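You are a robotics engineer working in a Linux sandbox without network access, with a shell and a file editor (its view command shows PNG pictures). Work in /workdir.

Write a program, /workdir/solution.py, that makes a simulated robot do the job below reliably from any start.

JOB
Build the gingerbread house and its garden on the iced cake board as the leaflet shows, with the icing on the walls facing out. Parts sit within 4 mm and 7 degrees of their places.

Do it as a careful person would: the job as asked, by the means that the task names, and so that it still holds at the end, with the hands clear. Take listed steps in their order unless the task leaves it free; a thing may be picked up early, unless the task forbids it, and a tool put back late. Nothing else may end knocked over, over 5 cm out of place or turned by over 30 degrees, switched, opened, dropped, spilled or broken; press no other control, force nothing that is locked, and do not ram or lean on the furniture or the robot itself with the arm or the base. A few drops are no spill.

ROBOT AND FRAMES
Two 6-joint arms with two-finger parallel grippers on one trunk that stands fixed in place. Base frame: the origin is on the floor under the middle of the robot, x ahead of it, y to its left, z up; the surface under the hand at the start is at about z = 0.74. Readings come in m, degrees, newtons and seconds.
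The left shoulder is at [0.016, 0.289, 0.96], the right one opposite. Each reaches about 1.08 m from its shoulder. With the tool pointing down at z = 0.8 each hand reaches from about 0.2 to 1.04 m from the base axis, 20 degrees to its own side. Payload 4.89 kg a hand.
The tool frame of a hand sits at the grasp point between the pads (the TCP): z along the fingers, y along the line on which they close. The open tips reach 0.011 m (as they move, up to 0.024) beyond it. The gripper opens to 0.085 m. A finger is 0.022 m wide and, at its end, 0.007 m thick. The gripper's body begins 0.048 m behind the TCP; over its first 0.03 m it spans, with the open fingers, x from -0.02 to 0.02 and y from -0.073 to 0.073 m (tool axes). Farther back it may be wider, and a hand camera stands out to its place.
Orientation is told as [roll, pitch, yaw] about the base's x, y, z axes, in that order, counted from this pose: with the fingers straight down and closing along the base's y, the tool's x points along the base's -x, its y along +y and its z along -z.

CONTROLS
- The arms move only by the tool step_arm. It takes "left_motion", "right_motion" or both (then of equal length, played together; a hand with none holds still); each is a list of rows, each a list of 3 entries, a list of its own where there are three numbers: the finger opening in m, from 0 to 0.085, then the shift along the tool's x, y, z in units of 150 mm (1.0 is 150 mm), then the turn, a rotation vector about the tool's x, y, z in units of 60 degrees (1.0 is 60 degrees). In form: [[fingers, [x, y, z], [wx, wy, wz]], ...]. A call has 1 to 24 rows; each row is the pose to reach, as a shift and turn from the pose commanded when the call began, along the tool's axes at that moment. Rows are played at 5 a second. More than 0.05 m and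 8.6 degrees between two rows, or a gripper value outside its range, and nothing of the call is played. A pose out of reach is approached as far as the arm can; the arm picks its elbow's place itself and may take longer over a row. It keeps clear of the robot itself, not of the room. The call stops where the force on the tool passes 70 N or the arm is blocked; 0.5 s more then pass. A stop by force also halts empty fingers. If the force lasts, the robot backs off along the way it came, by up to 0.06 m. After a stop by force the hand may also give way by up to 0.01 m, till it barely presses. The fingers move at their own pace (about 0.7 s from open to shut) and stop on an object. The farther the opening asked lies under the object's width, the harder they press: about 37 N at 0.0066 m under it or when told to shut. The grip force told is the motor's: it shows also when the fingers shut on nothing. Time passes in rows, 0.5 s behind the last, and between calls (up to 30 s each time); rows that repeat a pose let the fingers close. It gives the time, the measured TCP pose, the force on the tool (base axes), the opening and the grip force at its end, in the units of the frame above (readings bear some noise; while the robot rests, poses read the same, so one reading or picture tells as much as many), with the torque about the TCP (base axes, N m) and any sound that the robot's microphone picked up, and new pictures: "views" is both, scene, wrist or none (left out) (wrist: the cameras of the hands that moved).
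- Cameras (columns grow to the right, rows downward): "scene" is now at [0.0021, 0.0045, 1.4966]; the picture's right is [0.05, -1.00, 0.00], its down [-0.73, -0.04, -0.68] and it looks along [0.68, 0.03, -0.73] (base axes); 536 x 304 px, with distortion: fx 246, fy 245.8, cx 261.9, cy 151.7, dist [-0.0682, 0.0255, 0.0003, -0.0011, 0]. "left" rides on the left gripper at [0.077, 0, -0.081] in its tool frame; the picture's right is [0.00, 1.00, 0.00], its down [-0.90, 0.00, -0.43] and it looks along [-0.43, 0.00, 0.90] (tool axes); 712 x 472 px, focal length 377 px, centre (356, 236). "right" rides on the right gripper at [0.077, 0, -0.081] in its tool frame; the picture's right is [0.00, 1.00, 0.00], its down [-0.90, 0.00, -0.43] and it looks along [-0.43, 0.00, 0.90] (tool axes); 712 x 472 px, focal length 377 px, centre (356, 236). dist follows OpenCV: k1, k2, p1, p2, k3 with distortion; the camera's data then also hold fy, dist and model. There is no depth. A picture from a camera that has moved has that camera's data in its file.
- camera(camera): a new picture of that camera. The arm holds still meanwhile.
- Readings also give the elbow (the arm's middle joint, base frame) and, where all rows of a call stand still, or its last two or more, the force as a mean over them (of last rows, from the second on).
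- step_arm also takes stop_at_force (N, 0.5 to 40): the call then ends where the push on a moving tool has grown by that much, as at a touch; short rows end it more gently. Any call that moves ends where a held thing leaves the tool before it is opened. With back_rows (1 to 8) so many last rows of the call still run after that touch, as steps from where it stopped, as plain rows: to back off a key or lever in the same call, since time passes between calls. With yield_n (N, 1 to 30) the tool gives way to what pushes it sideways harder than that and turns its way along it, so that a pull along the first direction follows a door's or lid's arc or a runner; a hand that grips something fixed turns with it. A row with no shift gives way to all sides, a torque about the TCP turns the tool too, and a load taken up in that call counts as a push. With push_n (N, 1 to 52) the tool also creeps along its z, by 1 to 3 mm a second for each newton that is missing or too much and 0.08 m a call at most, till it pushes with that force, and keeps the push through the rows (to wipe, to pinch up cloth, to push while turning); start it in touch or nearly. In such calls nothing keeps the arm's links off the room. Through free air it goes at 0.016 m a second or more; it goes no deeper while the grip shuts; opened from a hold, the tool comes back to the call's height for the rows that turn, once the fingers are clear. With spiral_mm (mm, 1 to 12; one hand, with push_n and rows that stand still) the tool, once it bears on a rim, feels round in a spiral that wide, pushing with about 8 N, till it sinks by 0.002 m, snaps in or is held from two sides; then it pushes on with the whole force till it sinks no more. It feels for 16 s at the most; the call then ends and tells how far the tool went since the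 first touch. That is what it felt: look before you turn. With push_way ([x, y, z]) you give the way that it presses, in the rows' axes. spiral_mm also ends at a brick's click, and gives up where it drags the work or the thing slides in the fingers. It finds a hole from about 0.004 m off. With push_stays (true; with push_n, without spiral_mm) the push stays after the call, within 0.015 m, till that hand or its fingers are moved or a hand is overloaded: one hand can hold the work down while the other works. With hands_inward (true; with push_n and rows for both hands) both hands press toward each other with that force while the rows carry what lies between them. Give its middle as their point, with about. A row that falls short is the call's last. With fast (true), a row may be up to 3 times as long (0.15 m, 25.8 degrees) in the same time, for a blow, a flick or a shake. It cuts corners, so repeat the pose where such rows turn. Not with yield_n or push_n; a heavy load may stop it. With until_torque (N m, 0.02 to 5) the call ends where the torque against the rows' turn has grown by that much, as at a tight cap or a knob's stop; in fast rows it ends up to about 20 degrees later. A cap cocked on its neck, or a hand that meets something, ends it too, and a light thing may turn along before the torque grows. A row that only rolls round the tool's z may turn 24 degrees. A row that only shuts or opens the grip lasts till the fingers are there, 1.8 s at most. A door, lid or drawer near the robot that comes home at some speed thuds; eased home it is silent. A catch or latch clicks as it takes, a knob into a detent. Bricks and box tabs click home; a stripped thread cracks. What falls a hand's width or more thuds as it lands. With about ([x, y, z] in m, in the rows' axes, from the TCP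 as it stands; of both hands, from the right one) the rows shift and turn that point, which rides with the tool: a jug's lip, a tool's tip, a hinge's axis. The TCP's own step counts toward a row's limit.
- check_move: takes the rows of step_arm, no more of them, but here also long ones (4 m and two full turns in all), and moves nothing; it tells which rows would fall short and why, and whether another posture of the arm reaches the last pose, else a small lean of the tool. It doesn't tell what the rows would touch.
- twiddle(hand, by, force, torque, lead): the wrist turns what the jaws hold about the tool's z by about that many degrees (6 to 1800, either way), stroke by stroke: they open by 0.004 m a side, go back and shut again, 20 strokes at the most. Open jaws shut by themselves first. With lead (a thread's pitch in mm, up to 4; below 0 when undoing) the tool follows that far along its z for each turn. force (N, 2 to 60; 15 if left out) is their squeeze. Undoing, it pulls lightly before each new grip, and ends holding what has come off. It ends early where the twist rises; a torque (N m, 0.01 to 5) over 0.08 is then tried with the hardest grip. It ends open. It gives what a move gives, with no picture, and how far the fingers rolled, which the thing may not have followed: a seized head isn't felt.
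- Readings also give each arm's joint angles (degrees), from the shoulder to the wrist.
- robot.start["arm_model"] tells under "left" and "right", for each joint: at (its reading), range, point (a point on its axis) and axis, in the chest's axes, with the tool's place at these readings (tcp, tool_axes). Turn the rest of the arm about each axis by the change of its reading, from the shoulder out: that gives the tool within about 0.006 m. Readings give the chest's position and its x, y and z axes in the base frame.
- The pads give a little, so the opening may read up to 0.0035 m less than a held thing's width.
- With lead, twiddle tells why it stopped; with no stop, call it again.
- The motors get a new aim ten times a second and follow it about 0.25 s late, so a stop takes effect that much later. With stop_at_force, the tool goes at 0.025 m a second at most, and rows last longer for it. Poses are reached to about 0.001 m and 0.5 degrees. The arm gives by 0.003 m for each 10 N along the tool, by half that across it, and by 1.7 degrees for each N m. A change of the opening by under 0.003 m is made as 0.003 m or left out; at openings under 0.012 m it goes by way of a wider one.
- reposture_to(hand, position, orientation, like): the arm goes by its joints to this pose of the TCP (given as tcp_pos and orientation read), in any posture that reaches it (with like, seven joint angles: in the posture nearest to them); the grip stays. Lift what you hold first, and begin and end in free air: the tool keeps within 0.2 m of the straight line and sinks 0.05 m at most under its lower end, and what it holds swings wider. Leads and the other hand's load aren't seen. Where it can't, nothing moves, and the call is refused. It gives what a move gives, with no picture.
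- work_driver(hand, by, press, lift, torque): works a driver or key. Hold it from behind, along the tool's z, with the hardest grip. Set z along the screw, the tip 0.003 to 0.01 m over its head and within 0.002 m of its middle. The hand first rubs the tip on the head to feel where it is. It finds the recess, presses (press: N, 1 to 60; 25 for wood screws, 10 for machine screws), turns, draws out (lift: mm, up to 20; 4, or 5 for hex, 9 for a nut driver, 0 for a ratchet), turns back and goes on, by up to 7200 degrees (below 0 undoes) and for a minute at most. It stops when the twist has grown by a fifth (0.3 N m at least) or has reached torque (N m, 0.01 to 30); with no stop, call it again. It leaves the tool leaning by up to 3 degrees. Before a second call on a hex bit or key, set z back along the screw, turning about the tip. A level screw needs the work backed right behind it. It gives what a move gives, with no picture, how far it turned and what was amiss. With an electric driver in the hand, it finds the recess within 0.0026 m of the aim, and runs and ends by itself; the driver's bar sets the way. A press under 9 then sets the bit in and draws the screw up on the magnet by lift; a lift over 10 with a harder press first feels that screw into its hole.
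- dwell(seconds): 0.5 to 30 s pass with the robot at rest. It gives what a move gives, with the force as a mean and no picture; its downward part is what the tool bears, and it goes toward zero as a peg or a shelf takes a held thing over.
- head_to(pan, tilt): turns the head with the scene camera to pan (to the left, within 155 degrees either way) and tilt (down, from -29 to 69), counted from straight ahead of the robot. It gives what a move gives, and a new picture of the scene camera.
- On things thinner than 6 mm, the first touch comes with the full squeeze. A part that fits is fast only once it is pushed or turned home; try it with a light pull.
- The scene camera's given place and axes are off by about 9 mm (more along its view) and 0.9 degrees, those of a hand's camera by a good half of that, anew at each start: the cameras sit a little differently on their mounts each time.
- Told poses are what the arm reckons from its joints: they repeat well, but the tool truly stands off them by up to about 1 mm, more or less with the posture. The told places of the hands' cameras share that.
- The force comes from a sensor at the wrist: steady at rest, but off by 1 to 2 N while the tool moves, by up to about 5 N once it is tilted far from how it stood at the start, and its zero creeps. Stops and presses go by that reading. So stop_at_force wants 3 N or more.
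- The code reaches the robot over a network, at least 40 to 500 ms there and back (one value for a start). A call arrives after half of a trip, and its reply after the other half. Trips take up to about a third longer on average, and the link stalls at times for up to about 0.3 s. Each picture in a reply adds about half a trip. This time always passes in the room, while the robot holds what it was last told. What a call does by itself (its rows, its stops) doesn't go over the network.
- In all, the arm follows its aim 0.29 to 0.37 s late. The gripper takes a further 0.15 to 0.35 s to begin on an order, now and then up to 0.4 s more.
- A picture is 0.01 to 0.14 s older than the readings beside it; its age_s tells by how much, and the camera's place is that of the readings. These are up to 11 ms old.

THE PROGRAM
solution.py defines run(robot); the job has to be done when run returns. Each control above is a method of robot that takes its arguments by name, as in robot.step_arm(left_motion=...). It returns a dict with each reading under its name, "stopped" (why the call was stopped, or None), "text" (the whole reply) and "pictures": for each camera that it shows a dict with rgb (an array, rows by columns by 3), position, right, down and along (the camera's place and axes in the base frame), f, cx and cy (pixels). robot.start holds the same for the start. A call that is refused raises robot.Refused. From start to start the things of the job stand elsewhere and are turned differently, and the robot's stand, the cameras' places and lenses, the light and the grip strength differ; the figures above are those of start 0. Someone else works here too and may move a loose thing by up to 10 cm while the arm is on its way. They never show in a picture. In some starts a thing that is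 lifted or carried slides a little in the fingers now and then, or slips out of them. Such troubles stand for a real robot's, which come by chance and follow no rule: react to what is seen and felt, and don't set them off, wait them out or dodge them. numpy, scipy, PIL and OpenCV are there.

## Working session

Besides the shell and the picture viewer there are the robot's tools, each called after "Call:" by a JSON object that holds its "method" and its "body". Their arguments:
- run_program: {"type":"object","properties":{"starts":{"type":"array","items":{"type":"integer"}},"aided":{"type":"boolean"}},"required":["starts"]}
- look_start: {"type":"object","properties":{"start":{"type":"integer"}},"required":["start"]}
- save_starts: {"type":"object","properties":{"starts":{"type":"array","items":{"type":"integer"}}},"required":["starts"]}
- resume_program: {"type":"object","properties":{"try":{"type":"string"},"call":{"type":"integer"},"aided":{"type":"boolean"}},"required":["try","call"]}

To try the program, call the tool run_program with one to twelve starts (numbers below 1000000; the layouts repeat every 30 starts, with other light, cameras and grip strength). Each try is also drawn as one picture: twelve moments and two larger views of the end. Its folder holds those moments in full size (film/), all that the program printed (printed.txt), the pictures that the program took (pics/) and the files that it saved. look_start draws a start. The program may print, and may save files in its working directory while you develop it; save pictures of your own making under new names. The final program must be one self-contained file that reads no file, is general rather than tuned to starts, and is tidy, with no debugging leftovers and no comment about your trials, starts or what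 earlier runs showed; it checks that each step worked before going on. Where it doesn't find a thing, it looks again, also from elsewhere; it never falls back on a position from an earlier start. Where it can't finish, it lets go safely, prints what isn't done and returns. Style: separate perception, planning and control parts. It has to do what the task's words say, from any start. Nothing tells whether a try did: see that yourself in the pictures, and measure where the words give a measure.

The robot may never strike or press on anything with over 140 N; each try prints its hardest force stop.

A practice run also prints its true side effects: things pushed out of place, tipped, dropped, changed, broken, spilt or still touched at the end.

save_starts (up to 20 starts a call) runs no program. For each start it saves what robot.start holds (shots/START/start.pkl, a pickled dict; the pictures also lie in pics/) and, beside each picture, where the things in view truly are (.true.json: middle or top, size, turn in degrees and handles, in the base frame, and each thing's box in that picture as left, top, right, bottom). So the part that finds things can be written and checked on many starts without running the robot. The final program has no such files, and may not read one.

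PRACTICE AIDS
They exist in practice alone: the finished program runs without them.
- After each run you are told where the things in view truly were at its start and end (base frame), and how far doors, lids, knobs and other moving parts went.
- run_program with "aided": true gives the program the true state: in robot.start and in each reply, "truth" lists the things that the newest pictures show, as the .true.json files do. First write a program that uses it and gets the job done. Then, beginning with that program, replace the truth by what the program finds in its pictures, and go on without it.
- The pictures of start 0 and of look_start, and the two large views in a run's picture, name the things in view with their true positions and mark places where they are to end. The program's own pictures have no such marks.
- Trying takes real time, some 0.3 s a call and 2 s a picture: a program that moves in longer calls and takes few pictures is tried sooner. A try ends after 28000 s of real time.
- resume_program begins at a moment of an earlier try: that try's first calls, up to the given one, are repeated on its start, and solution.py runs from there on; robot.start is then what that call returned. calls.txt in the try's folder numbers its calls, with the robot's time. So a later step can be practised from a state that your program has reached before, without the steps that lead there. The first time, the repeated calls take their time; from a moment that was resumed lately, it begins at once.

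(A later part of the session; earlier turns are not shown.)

```bash
cd /workdir; ls; wc -l src/*.py dev/*.py; cat src/10_geometry.py src/20_kit.py
```

```text
dev
old
pics
runs
shots
solution.py
src
start0
v
   211 src/10_geometry.py
   216 src/20_kit.py
   297 src/30_vision.py
   162 src/35_search.py
    91 src/38_world.py
   273 src/40_planning.py
   117 src/50_control.py
   287 src/60_job.py
    33 dev/base.py
    19 dev/col1.py
    19 dev/col2.py
    73 dev/debug.py
    14 dev/kit_tmp.py
    61 dev/lib.py
    78 dev/mock.py
    15 dev/mont.py
    44 dev/ortho0.py
    17 dev/q.py
     9 dev/r2.py
    11 dev/r3.py
    34 dev/rect.py
    17 dev/sh.py
    77 dev/shapefit.py
    18 dev/shp.py
    15 dev/t1.py
    19 dev/t2.py
    17 dev/t3.py
    10 dev/t4.py
    22 dev/t5.py
  2276 total
"""Builds the gingerbread house and its garden with two arms.

The kit is known as a set of solid models. The hand cameras are calibrated on the cake
board, and each part is found by fitting its outline to the pictures. One hand carries a
part to just over its place while the other looks on; the part is lined up by what both
cameras see, lowered under a force guard, and checked before and after it is let go.

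Sections: geometry, the kit, perception, planning, control, the job.
Poses are 4 x 4 matrices in metres; the kit's own measures are written in millimetres.
"""
import functools
import itertools
from dataclasses import dataclass, field

import cv2
import numpy as np
from scipy import ndimage
from scipy.spatial import ConvexHull, cKDTree
from scipy.spatial.transform import Rotation

MM = 0.001
X, Y, Z = np.eye(3)


# ======================================================================================
# Geometry
# ======================================================================================

def pose(position=(0, 0, 0), rotation=None):
    result = np.eye(4)
    result[:3, 3] = position
    if rotation is not None:
        result[:3, :3] = rotation
    return result


def shift(x=0.0, y=0.0, z=0.0):
    """A translation given in millimetres."""
    return pose(np.array([x, y, z]) * MM)


def spin(vector):
    return Rotation.from_rotvec(vector).as_matrix()


def turn(axis, degrees):
    return pose(rotation=spin(np.radians(degrees) * axis))


def inverse(frame):
    rotation = frame[:3, :3].T
    return pose(-rotation @ frame[:3, 3], rotation)


def apply(frame, points):
    return points @ frame[:3, :3].T + frame[:3, 3]


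def unit(vector):
    return vector / (np.linalg.norm(vector, axis=-1, keepdims=True) + 1e-12)


def turn_vector(rotation):
    return Rotation.from_matrix(rotation).as_rotvec()


def swing(a, b):
    """The shortest rotation that takes direction a to direction b."""
    axis = np.cross(a, b)
    angle = np.arctan2(np.linalg.norm(axis), a @ b)
    if np.linalg.norm(axis) < 1e-9:
        axis = np.cross(a, X if abs(a[0]) < 0.9 else Y)
    return spin(unit(axis) * angle)


def gap(a, b):
    """Distance (m) and angle (degrees) between two poses."""
    cosine = np.clip((np.trace(a[:3, :3].T @ b[:3, :3]) - 1) / 2, -1, 1)
    return np.linalg.norm(a[:3, 3] - b[:3, 3]), np.degrees(np.arccos(cosine))


def wrap(degrees):
    return (degrees + 180) % 360 - 180


def bearing(degrees):
    return np.array([np.cos(np.radians(degrees)), np.sin(np.radians(degrees)), 0.0])


def crossings(points, a, b):
    """For the even-odd rule: does a ray to the right of each point cross each edge a-b?"""
    u, v = points[:, :1], points[:, 1:]
    slope = (b[:, 0] - a[:, 0]) / (b[:, 1] - a[:, 1] + 1e-12)
    return ((a[:, 1] > v) != (b[:, 1] > v)) & (u < a[:, 0] + (v - a[:, 1]) * slope)


class Solid:
    """A polyhedron of one colour. A face is a list of loops, anticlockwise from outside."""

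    def __init__(self, vertices, faces, colour):
        self.vertices = np.asarray(vertices, float) * MM
        self.colour = colour
        edges = [(a, b, number) for number, loops in enumerate(faces) for loop in loops
                 for a, b in zip(loop, loop[1:] + loop[:1])]
        self.tail, self.head, self.face = np.array(edges).T
        owner = {(a, b): number for a, b, number in edges}
        self.neighbour = np.array([owner[b, a] for a, b, _ in edges])
        self.first = np.searchsorted(self.face, np.arange(len(faces)))
        spans = np.cross(self.vertices[self.tail], self.vertices[self.head]) / 2
        areas = np.add.reduceat(spans, self.first)
        self.normal, self.area = unit(areas), np.linalg.norm(areas, axis=1)
        self.anchor = self.vertices[self.tail[self.first]]

    def edge_samples(self, spacing):
        """Rows of point, direction, the normals on both sides and a weight."""
        rows = []
        for edge in np.flatnonzero(self.tail < self.head):
            a, b = self.vertices[self.tail[edge]], self.vertices[self.head[edge]]
            length = np.linalg.norm(b - a)
            count = max(1, round(length / spacing))
            rest = [*(b - a) / length, *self.normal[self.face[edge]],
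                    *self.normal[self.neighbour[edge]], length / count / spacing]
            rows += [[*(a + (b - a) * (k + 0.5) / count), *rest] for k in range(count)]
        return np.array(rows)

    def face_samples(self, spacing):
        """Rows of point, normal and area, spread over the surface."""
        rows = []
        for number, normal in enumerate(self.normal):
            axes, own = swing(Z, normal), self.face == number
            a, b = self.vertices[self.tail[own]] @ axes, self.vertices[self.head[own]] @ axes
            ticks = [np.linspace(low, high, 2 * max(1, round((high - low) / spacing)) + 1)[1::2]
                     for low, high in zip(a.min(0), a.max(0))]
            grid = np.stack(np.meshgrid(*ticks), -1).reshape(-1, 3)
            grid = grid[crossings(grid[:, :2], a, b).sum(1) % 2 == 1] @ axes.T
            rest = [*normal, self.area[number] / max(1, len(grid))]
            rows.append(np.hstack([grid, np.tile(rest, (len(grid), 1))]))
        return np.vstack(rows)


def loft(layers, colour, frame=np.eye(4)):
    """A solid through layers (height, loops) whose loops match point for point."""
    vertices = np.array([(x, y, z) for z, loops in layers for loop in loops for x, y in loop])
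    ends = np.cumsum([0] + [len(loop) for loop in layers[0][1]])
    rings, size = [list(range(a, b)) for a, b in zip(ends, ends[1:])], int(ends[-1])
    top = size * (len(layers) - 1)
    faces = [[ring[::-1] for ring in rings], [[i + top for i in ring] for ring in rings]]
    faces += [[[a + k, b + k, b + k + size, a + k + size]] for k in range(0, top, size)
              for ring in rings for a, b in zip(ring, ring[1:] + ring[:1])]
    return Solid(apply(frame, vertices * MM) / MM, faces, colour)


def prism(loops, low, high, colour, frame=np.eye(4)):
    return loft([(low, loops), (high, loops)], colour, frame)


def circle(radius, sides=20):
    return [radius * bearing(360 * k / sides)[:2] for k in range(sides)]


def rectangle(x0, x1, y0, y1):
    return [(x0, y0), (x1, y0), (x1, y1), (x0, y1)]


def lathe(profile, colour, frame=np.eye(4), sides=20):
    return loft([(z, [circle(radius, sides)]) for radius, z in profile], colour, frame)


def block(low, high, colour):
    return prism([rectangle(low[0], high[0], low[1], high[1])], low[2], high[2], colour)


def thinned(points, spacing):
    """Indices of points that stand about so far apart."""
    return np.unique(np.round(points / spacing), axis=0, return_index=True)[1]


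class Shape:
    """Solids that move together, with samples of their edges and surfaces."""

    def __init__(self, solids, bevel=0.25, spacing=3):
        self.solids, self.bevel = solids, bevel * MM
        edges = [solid.edge_samples(0.8 * spacing * MM) for solid in solids]
        self.edges = np.vstack(edges)
        self.edge_colour = np.repeat([s.colour for s in solids], [len(e) for e in edges])
        faces = [solid.face_samples(spacing * MM) for solid in solids]
        self.faces = np.vstack(faces)
        self.face_colour = np.repeat([s.colour for s in solids], [len(f) for f in faces])
        vertices = np.vstack([solid.vertices for solid in solids])
        self.corners = vertices[ConvexHull(vertices).vertices]
        self.middle = (vertices.min(0) + vertices.max(0)) / 2
        self.radius = np.linalg.norm(vertices - self.middle, axis=1).max()
        points = np.vstack([self.corners, self.edges[:, :3], self.faces[:, :3]])
        self.cloud = points[thinned(points, spacing * MM)]


@dataclass(eq=False)
class Body:
    shape: Shape
    pose: np.ndarray

    def cloud(self):
        return apply(self.pose, self.shape.cloud)

    def corners(self):
        return apply(self.pose, self.shape.corners)

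    def middle(self):
        return apply(self.pose, self.shape.middle)


# ======================================================================================
# The hand, the kit, and the places that the leaflet gives the parts
# ======================================================================================

WHITE, BLACK, LAWN, STONE, GINGER, CHOCOLATE, AMBER, GREEN, RED, YELLOW = range(10)

FULLY_OPEN = 85     # finger openings are counted in millimetres
HOUSE_Y = 28        # the middle of the house on the board; the garden gate is toward -y
HALF_SPAN = 45      # from there to each wall
ROOF_SLOPE = 40
ROOF_APEX = 106
RIDGE_SEAT = 86
RIDGE_TOP = RIDGE_SEAT + 26
BOARD_HEIGHT = 8    # this and the next two are heights over the table
TRAY_HEIGHT = 10
STAND_HEIGHT = 33
TABLE_Z = 0.74
UPRIGHT = turn(X, 90)


def tip_reach(opening):
    """How far the fingertips stand beyond the TCP."""
    return np.interp(opening, (25, 45, 65, 85), (24, 22, 18, 11))


@functools.lru_cache(maxsize=None)
def hand_boxes(opening):
    """The +y half of a hand as boxes in the tool frame: low corners and high corners."""
    y, tip = opening / 2, tip_reach(opening)
    knuckle = np.interp(opening, (0, 25, 45, 85), (68, 73, 74, 74))
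    boxes = np.array([
        ((-11, y, tip - 38), (11, y + 7.5, tip)),                       # pad
        ((-8, y + 1, tip - 44), (8, y + 13, tip - 5)),                  # finger
        ((-19.5, y, tip - 62), (19.5, y + 15, tip - 36)),               # inner link
        ((-14, y, tip - 58), (14, min(y + 39, 74), tip - 42)),          # outer link, in steps
        ((-14, y, tip - 72), (14, min(y + 50, 74), tip - 58)),
        ((-14, 0, -96), (14, knuckle, tip - 72)),
        ((-20, -1, -102), (20, 42, -48)),                               # palm
        ((-38, -1, -190), (38, 38, -100)),                              # coupling
        ((-58, -1, -124), (-36, 20, -83)),                              # connector
        ((36, -1, -130), (62, 12, -102)),                               # camera bracket
        ((58, -1, -122), (100, 22, -76))], float)                       # camera
    return boxes[:, 0], boxes[:, 1]


@functools.lru_cache(maxsize=None)
def hand_shape(opening):
    boxes = list(zip(*hand_boxes(opening)))
    boxes += [((low[0], -high[1], low[2]), (high[0], -low[1], high[2])) for low, high in boxes]
    return Shape([block(low, high, BLACK) for low, high in boxes], 0, 12)


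def mirrored(half):
    return half + [(-x, z) for x, z in reversed(half) if x > 0]


def biscuit(half_outline, colour, thickness=7, trim=()):
    """A standing biscuit: x along it, y through it, z up from its foot."""
    slab = prism([mirrored(half_outline)], -thickness / 2, thickness / 2, colour, UPRIGHT)
    return Shape([slab, *trim])


def on_slope(along, out):
    """The point of a gable that lies so far down its slope from the apex, and so far out."""
    cosine, sine, _ = bearing(ROOF_SLOPE)
    return along * cosine + out * sine, ROOF_APEX - along * sine + out * cosine


def gable_shape(with_door):
    doorway = [(7, 39), (13, 30), (13, 0)] * with_door
    arch = mirrored([(7, 39.6), (14, 30), (14, 2), (17.4, 2), (17.4, 32.5), (8.8, 43.4)])
    trim = [prism([arch], 3.5, 4.6, WHITE, UPRIGHT)] * with_door
    slot = [(39.4, 0), (40.9, 2.5), (40.9, 31.4), (49.1, 31.4), (49.1, 2.5), (50.6, 0)]
    tab = [on_slope(*p) for p in ((57, 0), (57, 10), (55, 13), (45, 13), (43, 10), (43, 0))]
    notch = [(9.6, 98), (8.6, 96), (8.6, 90.2)]
    return biscuit(doorway + slot + [(62, 0), (62, 54)] + tab + notch, GINGER, trim=trim)


def rail(x, y, angle, length, width, height):
    """A ridge of icing; at angle 0 it runs along y."""
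    half = [(width / 2, 0), (width / 2, height - 2.5), (width / 2 - 1.6, height)]
    frame = shift(x, y) @ turn(Z, angle) @ UPRIGHT
    return prism([mirrored(half)], -length / 2, length / 2, WHITE, frame)


def board_shape():
    """The cake board; z is counted from its lawn."""
    corners = [(125, 85), (-125, 85), (-125, -85), (125, -85)]
    lawn = [np.array(c) + 20 * bearing(90 * k + a)[:2]
            for k, c in enumerate(corners) for a in np.linspace(0, 90, 5)]
    solids = [prism([lawn], -0.2, 0, LAWN),
              lathe([(13, 0), (11, 9), (7, 16)], WHITE, shift(122, -70))]
    solids += [lathe([(6.6, 0), (6.5, 0.2)], STONE, shift(4 * (-1) ** k, -40 - 17 * k), 14)
               for k in range(4)]
    for side, way in itertools.product((-1, 1), repeat=2):
        solids += [rail(side * HALF_SPAN + way * 6.7, HOUSE_Y, 0, 63.4, 5.2, 8.8),
                   rail(side * HALF_SPAN, HOUSE_Y + way * 65, 90, 11.2, 4, 9),
                   rail(side * 56, -82 + way * 6.7, 90, 51.3, 5.2, 6),
                   rail(side * 56 + way * 33, -82, 0, 11.2, 4.2, 6),
                   rail(side * 112 + way * 29, HOUSE_Y, 0, 11.2, 4.2, 7),
                   rail(side * 98, HOUSE_Y + way * 6.7, 90, 15.2, 5.2, 7),
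                   rail(side * 126, HOUSE_Y + way * 6.7, 90, 15.2, 5.2, 7)]
    return Shape(solids, 0)


@dataclass(eq=False)
class Grip:
    frame: np.ndarray   # the tool's pose in the part's frame
    width: float        # of the part between the pads
    squeeze: float      # how far under that width the fingers are told to shut
    cost: float


def top_grips(width, squeeze, floors, headings=(0, 180), spots=(0,)):
    """Grips from above, upright or leaning, whose fingertips come down to one of the floors."""
    grips = []
    for floor, heading, spot, lean in itertools.product(floors, headings, spots,
                                                        (0, 14, -14, 27, -27, 40, -40)):
        cosine, sine, _ = bearing(abs(lean))
        frame = (shift(spot, 0, floor + 10 * cosine + 11 * sine) @ turn(Z, heading)
                 @ turn(Y, 180 + lean) @ shift(z=10 - tip_reach(width)))
        cost = (lean / 18) ** 2 + abs(spot) / 10 + abs(floor - floors[0]) / 3
        grips.append(Grip(frame, width, squeeze, cost))
    return grips


@dataclass(eq=False)
class Kind:
    name: str
    shape: Shape
    grips: list
    turns: tuple                    # turns about z that leave it as it is
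    entry: float                    # how far short of its seat it first meets something
    holder: Shape = None            # what holds it on its tray
    height: float = TRAY_HEIGHT     # of its origin there
    icing: tuple = ()               # patches: side (y), range of |x|, range of z, whether iced

    @property
    def colour(self):
        return self.shape.solids[0].colour


def make_kinds():
    def rails(length):
        return Shape([rail(0, y, 90, length, 5.2, 8) for y in (-6.7, 6.7)], 0)

    def stand(top):
        return Shape([lathe([(14, top - 23), (14, top)], WHITE, sides=8)], 0)

    half, full = (0, 180), tuple(range(0, 360, 30))
    pin = lathe([(0.6, -10), (1.8, -7), (1.8, 0)], WHITE, sides=10)
    dome = [(8.6, 0), (8.4, 10), (7.2, 14), (4.6, 17), (1.5, 18)]
    boughs = [(26, 0), (26, 9), (17.5, 26), (21.5, 26), (13, 44), (16.3, 44)]
    holes = [rectangle(x - 4.8, x + 4.8, -8.3, 8.3)[::-1] for x in (-HALF_SPAN, HALF_SPAN)]
    roof = Shape([prism([rectangle(-68, 68, -48.9, 36.1), *holes], 0, 6, GINGER),
                  lathe([(11.2, 6), (11.2, 17), (8, 22)], RED)])
    wall = biscuit([(62, 0), (62, 62), (50.8, 62), (49.2, 59.5), (49.2, 30.6), (40.8, 30.6),
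                    (40.8, 59.5), (39.2, 62)], GINGER)
    ridge = biscuit([(40.6, 0), (40.6, 4.5), (49.4, 4.5), (49.4, 0), (66, 0), (66, 26)],
                    CHOCOLATE, 16)
    tall = biscuit([(4.2, 30.5), (4.2, 2.5), (5.8, 0), *boughs, (0.5, 78)], GREEN)
    low = biscuit([*boughs, (8.7, 60), (5.8, 60), (4.2, 57.5), (4.2, 29.5)], GREEN)
    fence = biscuit([(30, 0), (30, 29), (24, 36), (18, 29), (12, 36), (6, 29), (0, 36)], GINGER)
    lollipop = Shape([lathe([(16, -4), (16, 4)], GINGER, shift(z=66) @ UPRIGHT, 28),
                      lathe([(0.8, 0), (2.1, 3), (2.1, 50)], WHITE, sides=10)])
    chimney = Shape([lathe([(9, 0), (9, 30)], AMBER), pin,
                     lathe([(10.5, 30), (10.5, 33), (7.5, 36)], WHITE)])
    panes, middle, plain = ((22, 36), (19, 37)), ((0, 15), (25, 56)), ((18, 36), (15, 58))
    kinds = [
        Kind("roof panel", roof, top_grips(22, 2.4, (8,), full), (0,), 13),
        Kind("window gable", gable_shape(False), top_grips(7, 0.7, (70,)), half, 62, rails(72),
             icing=tuple((y, *p, p is middle) for y in (-1, 1) for p in (middle, plain))),
        Kind("door gable", gable_shape(True), top_grips(7, 0.7, (70,)), (0,), 62, rails(72),
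             icing=((-1, *panes, True), (1, (0, 15), (44, 58), False))),
        Kind("side wall", wall, top_grips(7, 0.7, (43,)), (0,), 9, rails(72),
             icing=((-1, (7, 29), (16, 42), True), (1, *plain, False))),
        Kind("ridge bar", ridge, top_grips(16, 2.4, (7,)), half, 12),
        Kind("tall tree half", tall, top_grips(7, 0.7, (62, 60, 58)), half, 60, rails(40)),
        Kind("low tree half", low, top_grips(7, 0.7, (36, 42)), half, 7, rails(40)),
        Kind("fence", fence, top_grips(7, 0.55, (17, 21), spots=(0, 12, -12)), half, 6, rails(40)),
        Kind("lollipop", lollipop, top_grips(32, 2.4, (57,), (90, 270)), half, 14, stand(20), 13),
        Kind("chimney", chimney, top_grips(21, 1.8, (20,), full), full, 10, stand(0), STAND_HEIGHT)]
    kinds += [Kind(name + " gumdrop", Shape([lathe(dome, colour), pin]),
                   top_grips(17, 2.2, (2.5,), full), full, 10, stand(0), STAND_HEIGHT)
              for name, colour in (("green", GREEN), ("yellow", YELLOW), ("red", RED))]
    return {kind.name: kind for kind in kinds}


@dataclass(eq=False)
class Place:
    kind: Kind
    pose: np.ndarray                            # on the board
    supports: list = field(default_factory=list)  # the places whose parts carry this one


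def make_places(kinds):
    """The places in the order of the leaflet's steps."""
    def at(name, x, y, z=0, heading=0, supports=(), tilt=0):
        frame = shift(x, y, z) @ turn(Z, heading) @ turn(X, tilt)
        return Place(kinds[name], frame, list(supports))

    sides, (roof_x, roof_z) = (-1, 1), on_slope(50, 0)
    walls = [at("side wall", s * HALF_SPAN, HOUSE_Y, 0, s * 90) for s in sides]
    gables = [at("window gable", 0, HOUSE_Y + HALF_SPAN, 0, 180, walls),
              at("door gable", 0, HOUSE_Y - HALF_SPAN, 0, 0, walls)]
    ridge = at("ridge bar", 0, HOUSE_Y, RIDGE_SEAT, 90, gables)
    roofs = [at("roof panel", s * roof_x, HOUSE_Y, roof_z, s * 90, gables, ROOF_SLOPE)
             for s in sides]
    sweets = [at(name, 0, HOUSE_Y + y, RIDGE_TOP, 0, [ridge]) for name, y in
              (("chimney", 48), ("green gumdrop", 16), ("yellow gumdrop", -16), ("red gumdrop", -48))]
    lows = [at("low tree half", s * 112, HOUSE_Y) for s in sides]
    talls = [at("tall tree half", s * 112, HOUSE_Y, 0, 90, [low]) for s, low in zip(sides, lows)]
    garden = [at("lollipop", 122, -70, 2)] + [at("fence", s * 56, -82) for s in sides]
    return [*walls, *gables, ridge, *roofs, *sweets, *lows, *talls, *garden]
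```

```bash
cd /workdir; cat src/30_vision.py src/35_search.py
```

```text
# ======================================================================================
# Perception
# ======================================================================================

# How each material looks, from shade to shine: redness, yellowness and brightness.
SHADES = {
    WHITE: [(0.01, 0.04, 0.42), (-0.01, 0.06, 0.6), (0.01, 0.01, 0.7), (0, 0.01, 2)],
    BLACK: [(0.03, 0.04, 0), (0.01, 0.02, 0.26)],
    LAWN: [(-0.12, 0.28, 0.25), (-0.13, 0.25, 0.8), (-0.11, 0.23, 1.3)],
    STONE: [(0.20, 0.17, 0.3), (0.18, 0.12, 0.7), (0.10, 0.04, 1)],
    GINGER: [(0.27, 0.34, 0.2), (0.21, 0.22, 0.4), (0.20, 0.24, 1.2), (0.14, 0.13, 0.8)],
    CHOCOLATE: [(0.23, 0.16, 0.12), (0.13, 0.07, 0.42), (0.07, 0.03, 0.38), (0.06, 0.02, 0.55)],
    AMBER: [(0.15, 0.28, 0.4), (0.15, 0.30, 0.9), (0.14, 0.35, 1.5)],
    GREEN: [(-0.23, 0.21, 0.15), (-0.22, 0.19, 0.5), (-0.36, 0.30, 0.8), (-0.26, 0.21, 1.1)],
    RED: [(0.47, 0.34, 0.6), (0.38, 0.13, 1.4), (0.48, 0.05, 1.1), (0.40, 0.03, 0.6)],
    YELLOW: [(0.11, 0.43, 0.6), (0.09, 0.65, 1.2), (0.05, 0.50, 1.5)],
}
LOOKS_LIKE = {STONE: (GINGER, CHOCOLATE, AMBER), GINGER: (AMBER,)}
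SHADE_ORIGIN, SHADE_STEP, SHADE_CELLS = (-0.6, -0.3, 0), (0.01, 0.01, 0.05), (130, 120, 36)


@functools.lru_cache(maxsize=None)
def colour_tables():
    """For each material and each cell of the shades: how surely it is of that material."""
    weights = np.array([1, 1, 0.15])
    cells = (np.indices(SHADE_CELLS).reshape(3, -1).T * SHADE_STEP + SHADE_ORIGIN) * weights
    distance = {}
    for colour, shades in SHADES.items():
        distance[colour] = np.inf
        for a, b in zip(shades * weights, shades[1:] * weights):
            share = np.clip((cells - a) @ (b - a) / np.sum((b - a) ** 2), 0, 1)[:, None]
            distance[colour] = np.minimum(distance[colour],
                                          np.linalg.norm(cells - a - share * (b - a), axis=1))
    tables = {}
    for colour in SHADES:
        rivals = set(SHADES) - {colour, STONE, *LOOKS_LIKE.get(colour, ())}
        lead = np.min([distance[rival] for rival in rivals], axis=0) - distance[colour]
        tables[colour] = np.clip(0.5 + lead / 0.06, 0, 1).astype(np.float32)
    return tables


def camera_pose(picture):
    u, _, v = np.linalg.svd(np.array([picture["right"], picture["down"], picture["along"]]).T)
    return pose(picture["position"], u @ v)


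def neutral_colour(picture):
    """How the grey table looks to a camera."""
    pixels = np.asarray(picture["rgb"], float)[::4, ::4].reshape(-1, 3)
    grey = (np.ptp(pixels, axis=1) < 0.25 * pixels.max(1)) & (pixels.max(1) < 250)
    grey &= pixels.mean(1) > 0.55 * np.percentile(pixels.mean(1), 85)
    return np.median(pixels[grey], axis=0) if grey.sum() > 200 else np.full(3, 170.0)


class Camera:
    """A pinhole camera at a pose, with the hands that may hide things from it."""

    def __init__(self, picture, frame, hands=()):
        self.pose, self.hands = frame, list(hands)
        self.focal = picture["f"]
        self.centre = np.array([picture["cx"], picture["cy"]]) - 0.5
        self.size = np.array(np.shape(picture["rgb"])[1::-1])

    def project(self, points):
        local = apply(inverse(self.pose), points)
        return local[..., :2] / np.maximum(local[..., 2:], MM) * self.focal + self.centre

    def shows(self, pixels, margin=0):
        return np.all((pixels >= margin) & (pixels <= self.size - 1 - margin), axis=-1)

    def rays(self, pixels):
        local = np.column_stack([(pixels - self.centre) / self.focal, np.ones(len(pixels))])
        return local @ self.pose[:3, :3].T

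    def cast(self, bodies, pixels):
        """Which of the bodies (its index, else -1) and which colour each pixel should show."""
        depth = np.full(len(pixels), np.inf)
        owner, colour = np.full(len(pixels), -1), np.full(len(pixels), WHITE)
        rays, (u, v) = unit(self.rays(pixels)), np.ascontiguousarray(pixels.T)
        for index, body in enumerate([*bodies, *self.hands]):
            to_body = body.middle() - self.pose[:3, 3]
            if to_body @ to_body - np.max(rays @ to_body, initial=0) ** 2 > body.shape.radius ** 2:
                continue
            to_camera = inverse(self.pose) @ body.pose
            eye = inverse(to_camera)[:3, 3]
            for solid in body.shape.solids:
                local = apply(to_camera, solid.vertices)
                if local[:, 2].min() < 10 * MM:
                    continue
                flat = local[:, :2] / local[:, 2:] * self.focal + self.centre
                (u0, v0), (u1, v1) = flat.min(0), flat.max(0)
                near = np.flatnonzero((u > u0) & (u < u1) & (v > v0) & (v < v1))
                if not len(near):
                    continue
                crossed = crossings(pixels[near], flat[solid.tail], flat[solid.head])
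                hit = np.logical_xor.reduceat(crossed, solid.first, axis=1)
                height = np.sum((solid.anchor - eye) * solid.normal, axis=1)
                reach = height / np.minimum(rays[near] @ body.pose[:3, :3] @ solid.normal.T, -1e-9)
                reach = np.where(hit & (height < 0), reach, np.inf).min(1)
                closer = reach < np.minimum(depth[near], 3)
                near = near[closer]
                depth[near], owner[near], colour[near] = reach[closer], index, solid.colour
        return owner, colour

    def exposure(self, body, scene, chosen):
        """Where the chosen surface samples of a body show, and how many pixels each covers."""
        faces = body.shape.faces[chosen]
        to_eye = apply(inverse(body.pose), self.pose[:3, 3]) - faces[:, :3]
        area = faces[:, 6] * np.sum(unit(to_eye) * faces[:, 3:6], axis=1) / np.sum(to_eye ** 2, axis=1)
        pixels = self.project(apply(body.pose, faces[:, :3]))
        seen = (area > 0) & self.shows(pixels, 3)
        owner, colour = self.cast(scene, pixels[seen])
        seen[seen] = (owner == scene.index(body)) & (colour == body.shape.face_colour[chosen][seen])
        return pixels, seen * area * self.focal ** 2


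class View(Camera):
    """A camera with its picture, whose colours are told against the neutral one."""

    def __init__(self, picture, frame, neutral, hands=()):
        super().__init__(picture, frame, hands)
        rgb = (np.asarray(picture["rgb"]) / neutral).astype(np.float32)
        if picture.get("dist") is not None:
            lens = np.array([[self.focal, 0, self.centre[0]], [0, self.focal, self.centre[1]], Z])
            rgb = cv2.undistort(rgb, lens, np.array(picture["dist"], float))
        self.rgb = cv2.GaussianBlur(rgb, (0, 0), 0.7)
        r, g, b = cv2.split(self.rgb)
        shades = (r - g) / (r + g + 0.08), (g - b) / (g + b + 0.08), np.maximum(r, g)
        cells = [((value - origin) / step + 0.5).astype(int)
                 for value, origin, step in zip(shades, SHADE_ORIGIN, SHADE_STEP)]
        self.cells = np.ravel_multi_index(cells, SHADE_CELLS, mode="clip")
        self.masks = {}

    def mask(self, colour):
        """How much each pixel is of this colour, from 0 to 1."""
        if colour not in self.masks:
            self.masks[colour] = colour_tables()[colour][self.cells]
        return self.masks[colour]

    def patches(self, colour):
        """The mask of a colour with lines of icing filled in."""
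        if (colour, "filled") not in self.masks:
            disc = cv2.getStructuringElement(cv2.MORPH_ELLIPSE, (9, 9))
            self.masks[colour, "filled"] = cv2.morphologyEx(self.mask(colour), cv2.MORPH_CLOSE, disc)
        return self.masks[colour, "filled"]

    def unhidden(self):
        """1 where no hand stands in the picture, else 0."""
        result = np.ones(self.rgb.shape[:2], np.float32)
        for hand in self.hands:
            for solid in hand.shape.solids:
                points = apply(hand.pose, solid.vertices)
                if apply(inverse(self.pose), points)[:, 2].min() > 10 * MM:
                    hull = cv2.convexHull(np.round(self.project(points)).astype(np.int32))
                    cv2.fillConvexPoly(result, hull, 0)
        return cv2.erode(result, np.ones((7, 7), np.uint8))


def sample(image, pixels):
    """Bilinear values of an image at a two-dimensional array of pixel positions."""
    return cv2.remap(image, pixels.astype(np.float32), None, cv2.INTER_LINEAR,
                     borderMode=cv2.BORDER_REPLICATE)


class Outline:
    """The points at which a body should stand out from what lies behind it in a view."""

    def __init__(self, view, body, scene):
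        self.view, self.body = view, body
        edges = body.shape.edges
        to_eye = apply(inverse(body.pose), view.pose[:3, 3]) - edges[:, :3]
        left, right = (np.sum(to_eye * edges[:, k:k + 3], axis=1) > 0 for k in (6, 9))
        pixels = view.project(apply(body.pose, edges[:, :3]))
        keep = (left != right) & view.shows(pixels, 4)
        edges, pixels, colour = edges[keep], pixels[keep], body.shape.edge_colour[keep]
        forward = edges[:, 3:6] * np.where(left[keep], MM, -MM)[:, None]
        along = view.project(apply(body.pose, edges[:, :3] + forward)) - pixels
        outward = unit(along)[:, ::-1] * (-1, 1)
        probes = pixels + np.array([-2.5, -0.3, 0.3, 2.5])[:, None, None] * outward
        owner, seen = (a.reshape(4, -1) for a in view.cast(scene, probes.reshape(-1, 2)))
        keep = ((owner[1] == scene.index(body)) & np.all(seen[:2] == colour, axis=0)
                & np.all((seen[2:] != colour) & (seen[2:] != BLACK), axis=0))
        rounded = edges[:, :3] - body.shape.bevel * unit(edges[:, 6:9] + edges[:, 9:12])
        self.points, self.outward, self.colour = rounded[keep], outward[keep], colour[keep]
        self.weight = np.minimum(1, edges[keep, 12] * np.linalg.norm(along[keep], axis=1) * 0.7)
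        self.found = np.zeros(len(self.points), bool)
        self.target = pixels[keep]

    def pixels(self):
        return self.view.project(apply(self.body.pose, self.points))

    def match(self, reach):
        """Looks for the colour step within so many pixels across each point."""
        if not len(self.points):
            return
        steps = np.arange(-reach - 4, reach + 4.25, 0.5)
        pixels = self.pixels()
        line = pixels[:, None] + steps[:, None] * self.outward[:, None]
        sideways = self.outward[:, None, ::-1] * (1, -1)
        rgb = sum(sample(self.view.rgb, line + k * sideways) for k in (-1, 0, 1)) / 3
        own = np.zeros(line.shape[:2], np.float32)
        for colour in np.unique(self.colour):
            own[self.colour == colour] = sample(self.view.mask(colour), line[self.colour == colour])
        own = ndimage.uniform_filter1d(own, 7, axis=1)
        dark = ndimage.uniform_filter1d(sample(self.view.mask(BLACK), line), 7, axis=1)
        slope = np.linalg.norm(rgb[:, 8:-6] - rgb[:, 6:-8], axis=2)
        before, here, after = slope[:, :-2], slope[:, 1:-1], slope[:, 2:]
        contrast = own[:, 3:-13] - own[:, 13:-3]
        valid = (here >= before) & (here > after) & (contrast > 0.3) & (dark[:, 13:-3] < 0.6)
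        offsets = steps[8:-8]
        merit = valid * contrast * here / (here + 0.08) * np.exp(-0.5 * (offsets / reach) ** 2)
        best = np.arange(len(merit)), merit.argmax(1)
        bend = np.minimum(before[best] - 2 * here[best] + after[best], -1e-6)
        offset = offsets[best[1]] + np.clip(0.25 * (before[best] - after[best]) / bend, -0.5, 0.5)
        self.found = merit[best] > 0.05
        self.target = pixels + offset[:, None] * self.outward

    def errors(self):
        return np.sum((self.target - self.pixels()) * self.outward, axis=1)

    def gradients(self):
        """The points in the base frame, and the pixels that each moves outward per metre."""
        points = apply(self.body.pose, self.points)
        local = apply(inverse(self.view.pose), points)
        inward = -np.sum(self.outward * local[:, :2], axis=1) / local[:, 2]
        gradient = np.column_stack([self.outward, inward]) * self.view.focal / local[:, 2:]
        return points, gradient @ self.view.pose[:3, :3].T


class Freedom:
    """Six unknowns of a fit. They move each group (frame, members) along that frame's axes."""

    def __init__(self, millimetres, degrees, *groups):
        self.spread = np.r_[np.ones(3) * millimetres * MM, np.radians(np.ones(3) * degrees)]
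        self.groups = [(frame.copy(), members) for frame, members in groups]
        self.value = np.zeros(6)

    def columns(self, outline, points, gradient):
        result = np.zeros((len(points), 6))
        for frame, members in self.groups:
            sign = (outline.body in members) - (outline.view in members)
            if sign:
                moment = np.cross(points - frame[:3, 3], gradient)
                result += sign * np.hstack([gradient @ frame[:3, :3], moment @ frame[:3, :3]])
        return result * self.spread

    def advance(self, step):
        self.value += step
        motion = step * self.spread
        for frame, members in self.groups:
            change = frame @ pose(motion[:3], spin(motion[3:])) @ inverse(frame)
            for member in members:
                member.pose = change @ member.pose


def own_freedom(thing, millimetres, degrees):
    return Freedom(millimetres, degrees, (thing.pose, [thing]))


def level_freedom(point, members, millimetres, degrees):
    """A freedom along the base's axes, turning about a point."""
    return Freedom(millimetres, degrees, (pose(point), members))


def fit(views, bodies, scene, freedoms, reaches=(10, 5, 3, 2)):
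    """Moves bodies and cameras within their freedoms till the outlines lie on the pictures."""
    for reach in reaches:
        outlines = [Outline(view, body, scene) for view in views for body in bodies]
        for outline in outlines:
            outline.match(reach)
        for scale in (0.6 * reach, 0.35 * reach, 0.25 * reach):
            normal = np.eye(6 * len(freedoms))
            pull = -np.concatenate([freedom.value for freedom in freedoms])
            for outline in outlines:
                if outline.found.any():
                    errors, (points, gradient) = outline.errors(), outline.gradients()
                    weight = outline.found * outline.weight / (1 + (errors / scale) ** 2) ** 2
                    rows = np.hstack([f.columns(outline, points, gradient) for f in freedoms])
                    weighted = rows.T * weight / max(1.0, 0.3 * reach) ** 2
                    normal += weighted @ rows
                    pull += weighted @ errors
            for freedom, step in zip(freedoms, np.linalg.solve(normal, pull).reshape(-1, 6)):
                freedom.advance(step)


def agreement(views, body, scene):
    """The share of a body's expected outline that the pictures bear out."""
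    good, total = 0.0, 3.0
    for view in views:
        outline = Outline(view, body, scene)
        outline.match(3)
        good += outline.weight @ (outline.found & (np.abs(outline.errors()) < 1.5))
        total += outline.weight.sum()
    return good / total


def spread_out(body, count):
    """Indices of about so many of a body's surface samples."""
    total = len(body.shape.faces)
    return np.random.default_rng(0).permutation(total)[:count]


def coverage(views, body, scene):
    """The share of a body's surface in view that has the right colour."""
    good, total, chosen = 0.0, 1.0, spread_out(body, 240)
    colours = body.shape.face_colour[chosen]
    for view in views:
        pixels, area = view.exposure(body, scene, chosen)
        for colour in np.unique(colours):
            good += (area * (colours == colour)) @ sample(view.patches(colour), pixels[None])[0]
        total += area.sum()
    return good / total


@dataclass(eq=False)
class Part(Body):
    kind: Kind


def icing_match(views, part, scene):
    """From -1 to 1: how well the icing shows where it should, and only there. 0 if unseen."""
    x, _, z, _, side = (part.shape.faces[:, :5] / (MM, MM, MM, 1, 1)).T
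    votes = []
    for face, (x0, x1), (z0, z1), iced in part.kind.icing:
        chosen = np.flatnonzero((side * face > 0.9) & (abs(x) > x0) & (abs(x) < x1)
                                & (z > z0) & (z < z1))
        pale, total = 0.0, 1e-6
        for view in views:
            if face * unit(view.pose[:3, 3] - part.middle()) @ part.pose[:3, 1] > 0.25:
                pixels, area = view.exposure(part, scene, chosen)
                pale += area @ (1 - sample(view.mask(GINGER), pixels[None])[0])
                total += area.sum()
        votes.append(min(1, total / 200) * (1 if (pale / total > 0.12) == iced else -1))
    return sum(votes) / max(1, sum(map(abs, votes)))


class Carving:
    """Level layers of a patch of space, each telling where the views agree on a colour."""

    def __init__(self, views, centre, reach, step=2.5 * MM):
        self.views, self.step = views, step
        ticks = np.arange(-reach, reach, step)
        self.grid = np.stack(np.meshgrid(centre[0] + ticks, centre[1] + ticks, [0]), -1)[:, :, 0]
        self.layers = {}

    def layer(self, colour, height):
        key = colour, round(height / self.step)
        if key not in self.layers:
            seen, missed = 1e-3, 0
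            for view in self.views:
                pixels = view.project(self.grid + key[1] * self.step * Z)
                shown = view.shows(pixels) * sample(view.unhidden, pixels)
                seen += shown
                missed += shown * (1 - sample(view.patches(colour), pixels))
            enough = seen > min(len(self.views), 2) - 0.5
            self.layers[key] = (np.exp(-3.5 * missed / seen) * enough).astype(np.float32)
        return self.layers[key]

    def kernels(self, points, slabs):
        """For each slab of a turned shape: its inside less a rim around it."""
        half = int(np.abs(points[:, :2]).max() / self.step) + 6
        cells = np.round(points[:, :2] / self.step).astype(int) + half
        insides, rims = [], []
        for slab in slabs:
            inside = np.zeros((2 * half + 1,) * 2, np.uint8)
            inside[cells[slab, 1], cells[slab, 0]] = 1
            inside = cv2.morphologyEx(inside, cv2.MORPH_CLOSE, np.ones((3, 3), np.uint8))
            inside = ndimage.binary_fill_holes(inside)
            distance = cv2.distanceTransform((~inside).astype(np.uint8), cv2.DIST_L2, 3)
            insides.append(inside)
            rims.append((distance > 1.9) & (distance < 4.5))
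        insides, rims = np.array(insides, np.float32), np.array(rims, np.float32)
        return insides / insides.sum() - 0.6 * rims / rims.sum()

    def candidates(self, shape, rest, headings, count):
        """The likeliest (score, pose) of a shape that rests so, turned and moved level."""
        colour = shape.solids[0].colour
        faces = shape.faces[shape.face_colour == colour]
        rest = pose(-apply(rest, shape.middle) * (1, 1, 0)) @ rest
        points = apply(rest, faces[:, :3] - 1.5 * MM * faces[:, 3:6])
        low, high = points[:, 2].min(), points[:, 2].max()
        layers = int(np.clip((high - low) / (7 * MM), 1, 6))
        heights = np.linspace(low, high, 2 * layers + 1)[1::2]
        slabs = [np.abs(points[:, 2] - height) < 3.5 * MM for height in heights]
        best = np.full(self.grid.shape[:2], -1.0, np.float32)
        turned = np.zeros_like(best)
        for heading in headings:
            kernels = self.kernels(apply(turn(Z, heading), points), slabs)
            score = sum(cv2.filter2D(self.layer(colour, height), -1, kernel,
                                     borderType=cv2.BORDER_CONSTANT)
                        for height, kernel in zip(heights, kernels))
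            turned[score > best] = heading
            best = np.maximum(best, score)
        found = []
        while len(found) < count and best.max() > 0.12:
            cell = np.unravel_index(best.argmax(), best.shape)
            found.append((best[cell], pose(self.grid[cell]) @ turn(Z, float(turned[cell])) @ rest))
            best[np.linalg.norm(self.grid - self.grid[cell], axis=2) < 7 * self.step] = 0
        return found


def overlaps(body, others):
    """Whether a body would take up a good deal of the room that another one takes."""
    cloud = body.cloud()[::5]
    for other in others:
        if np.linalg.norm(body.middle() - other.middle()) < body.shape.radius + other.shape.radius:
            near = cKDTree(other.cloud()).query(cloud, distance_upper_bound=4 * MM)[0]
            if np.isfinite(near).mean() > 0.2:
                return True
    return False


def holder_of(part):
    """What holds a part on its tray, as a list of bodies."""
    return [Body(part.kind.holder, part.pose.copy())] if part.kind.holder else []


def merit(views, part, scene):
    """From 0 to about 1: how well the pictures bear out a part at its pose."""
    return (agreement(views, part, scene) * coverage(views, part, scene)
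            * (1 + 0.3 * icing_match(views, part, scene)))


def try_pose(views, kind, frame, scene, in_holder):
    """Fits a part near a pose, either way round; gives its merit and the part."""
    def fitted(start, reaches):
        part = Part(kind.shape, start, kind)
        tilt, rise = (1.5, 1) if in_holder else (8, 6)
        for stage in (reaches, (3, 2)):
            whole = scene + [part] + holder_of(part) * in_holder
            freedom = level_freedom(part.middle(), [part], (5, 5, rise), (tilt, tilt, 8))
            fit(views, [part], whole, [freedom], stage)
        return merit(views, part, whole), part

    results = [fitted(frame, (8, 5) if in_holder else (16, 12, 8, 5))]
    if 180 not in kind.turns and results[0][0] > 0.2:
        pivots = [pose()] + [pose(kind.shape.middle)] * int(abs(kind.shape.middle[1]) > 2 * MM)
        results += [fitted(results[0][1].pose @ pivot @ turn(Z, 180) @ inverse(pivot), ())
                    for pivot in pivots]
    return max(results, key=lambda result: result[0])


def find_parts(carving, kind, count, scene, table_z):
    """Up to so many parts of a kind that are laid out in the carving's patch."""
    parts = [body for body in scene if isinstance(body, Part)]
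    headings = [0] if len(kind.turns) > 2 else range(0, 180, 6)
    rest = pose(Z * (table_z + kind.height * MM))
    tried = []
    for _, frame in carving.candidates(kind.shape, rest, headings, 24):
        if len(tried) < count + 2 and not overlaps(Body(kind.shape, frame), parts):
            tried.append(try_pose(carving.views, kind, frame, scene, kind.holder is not None))
    found = []
    for score, part in sorted(tried, key=lambda pair: -pair[0]):
        if score > 0.45 and len(found) < count and not overlaps(part, parts + found):
            found.append(part)
    return found
```

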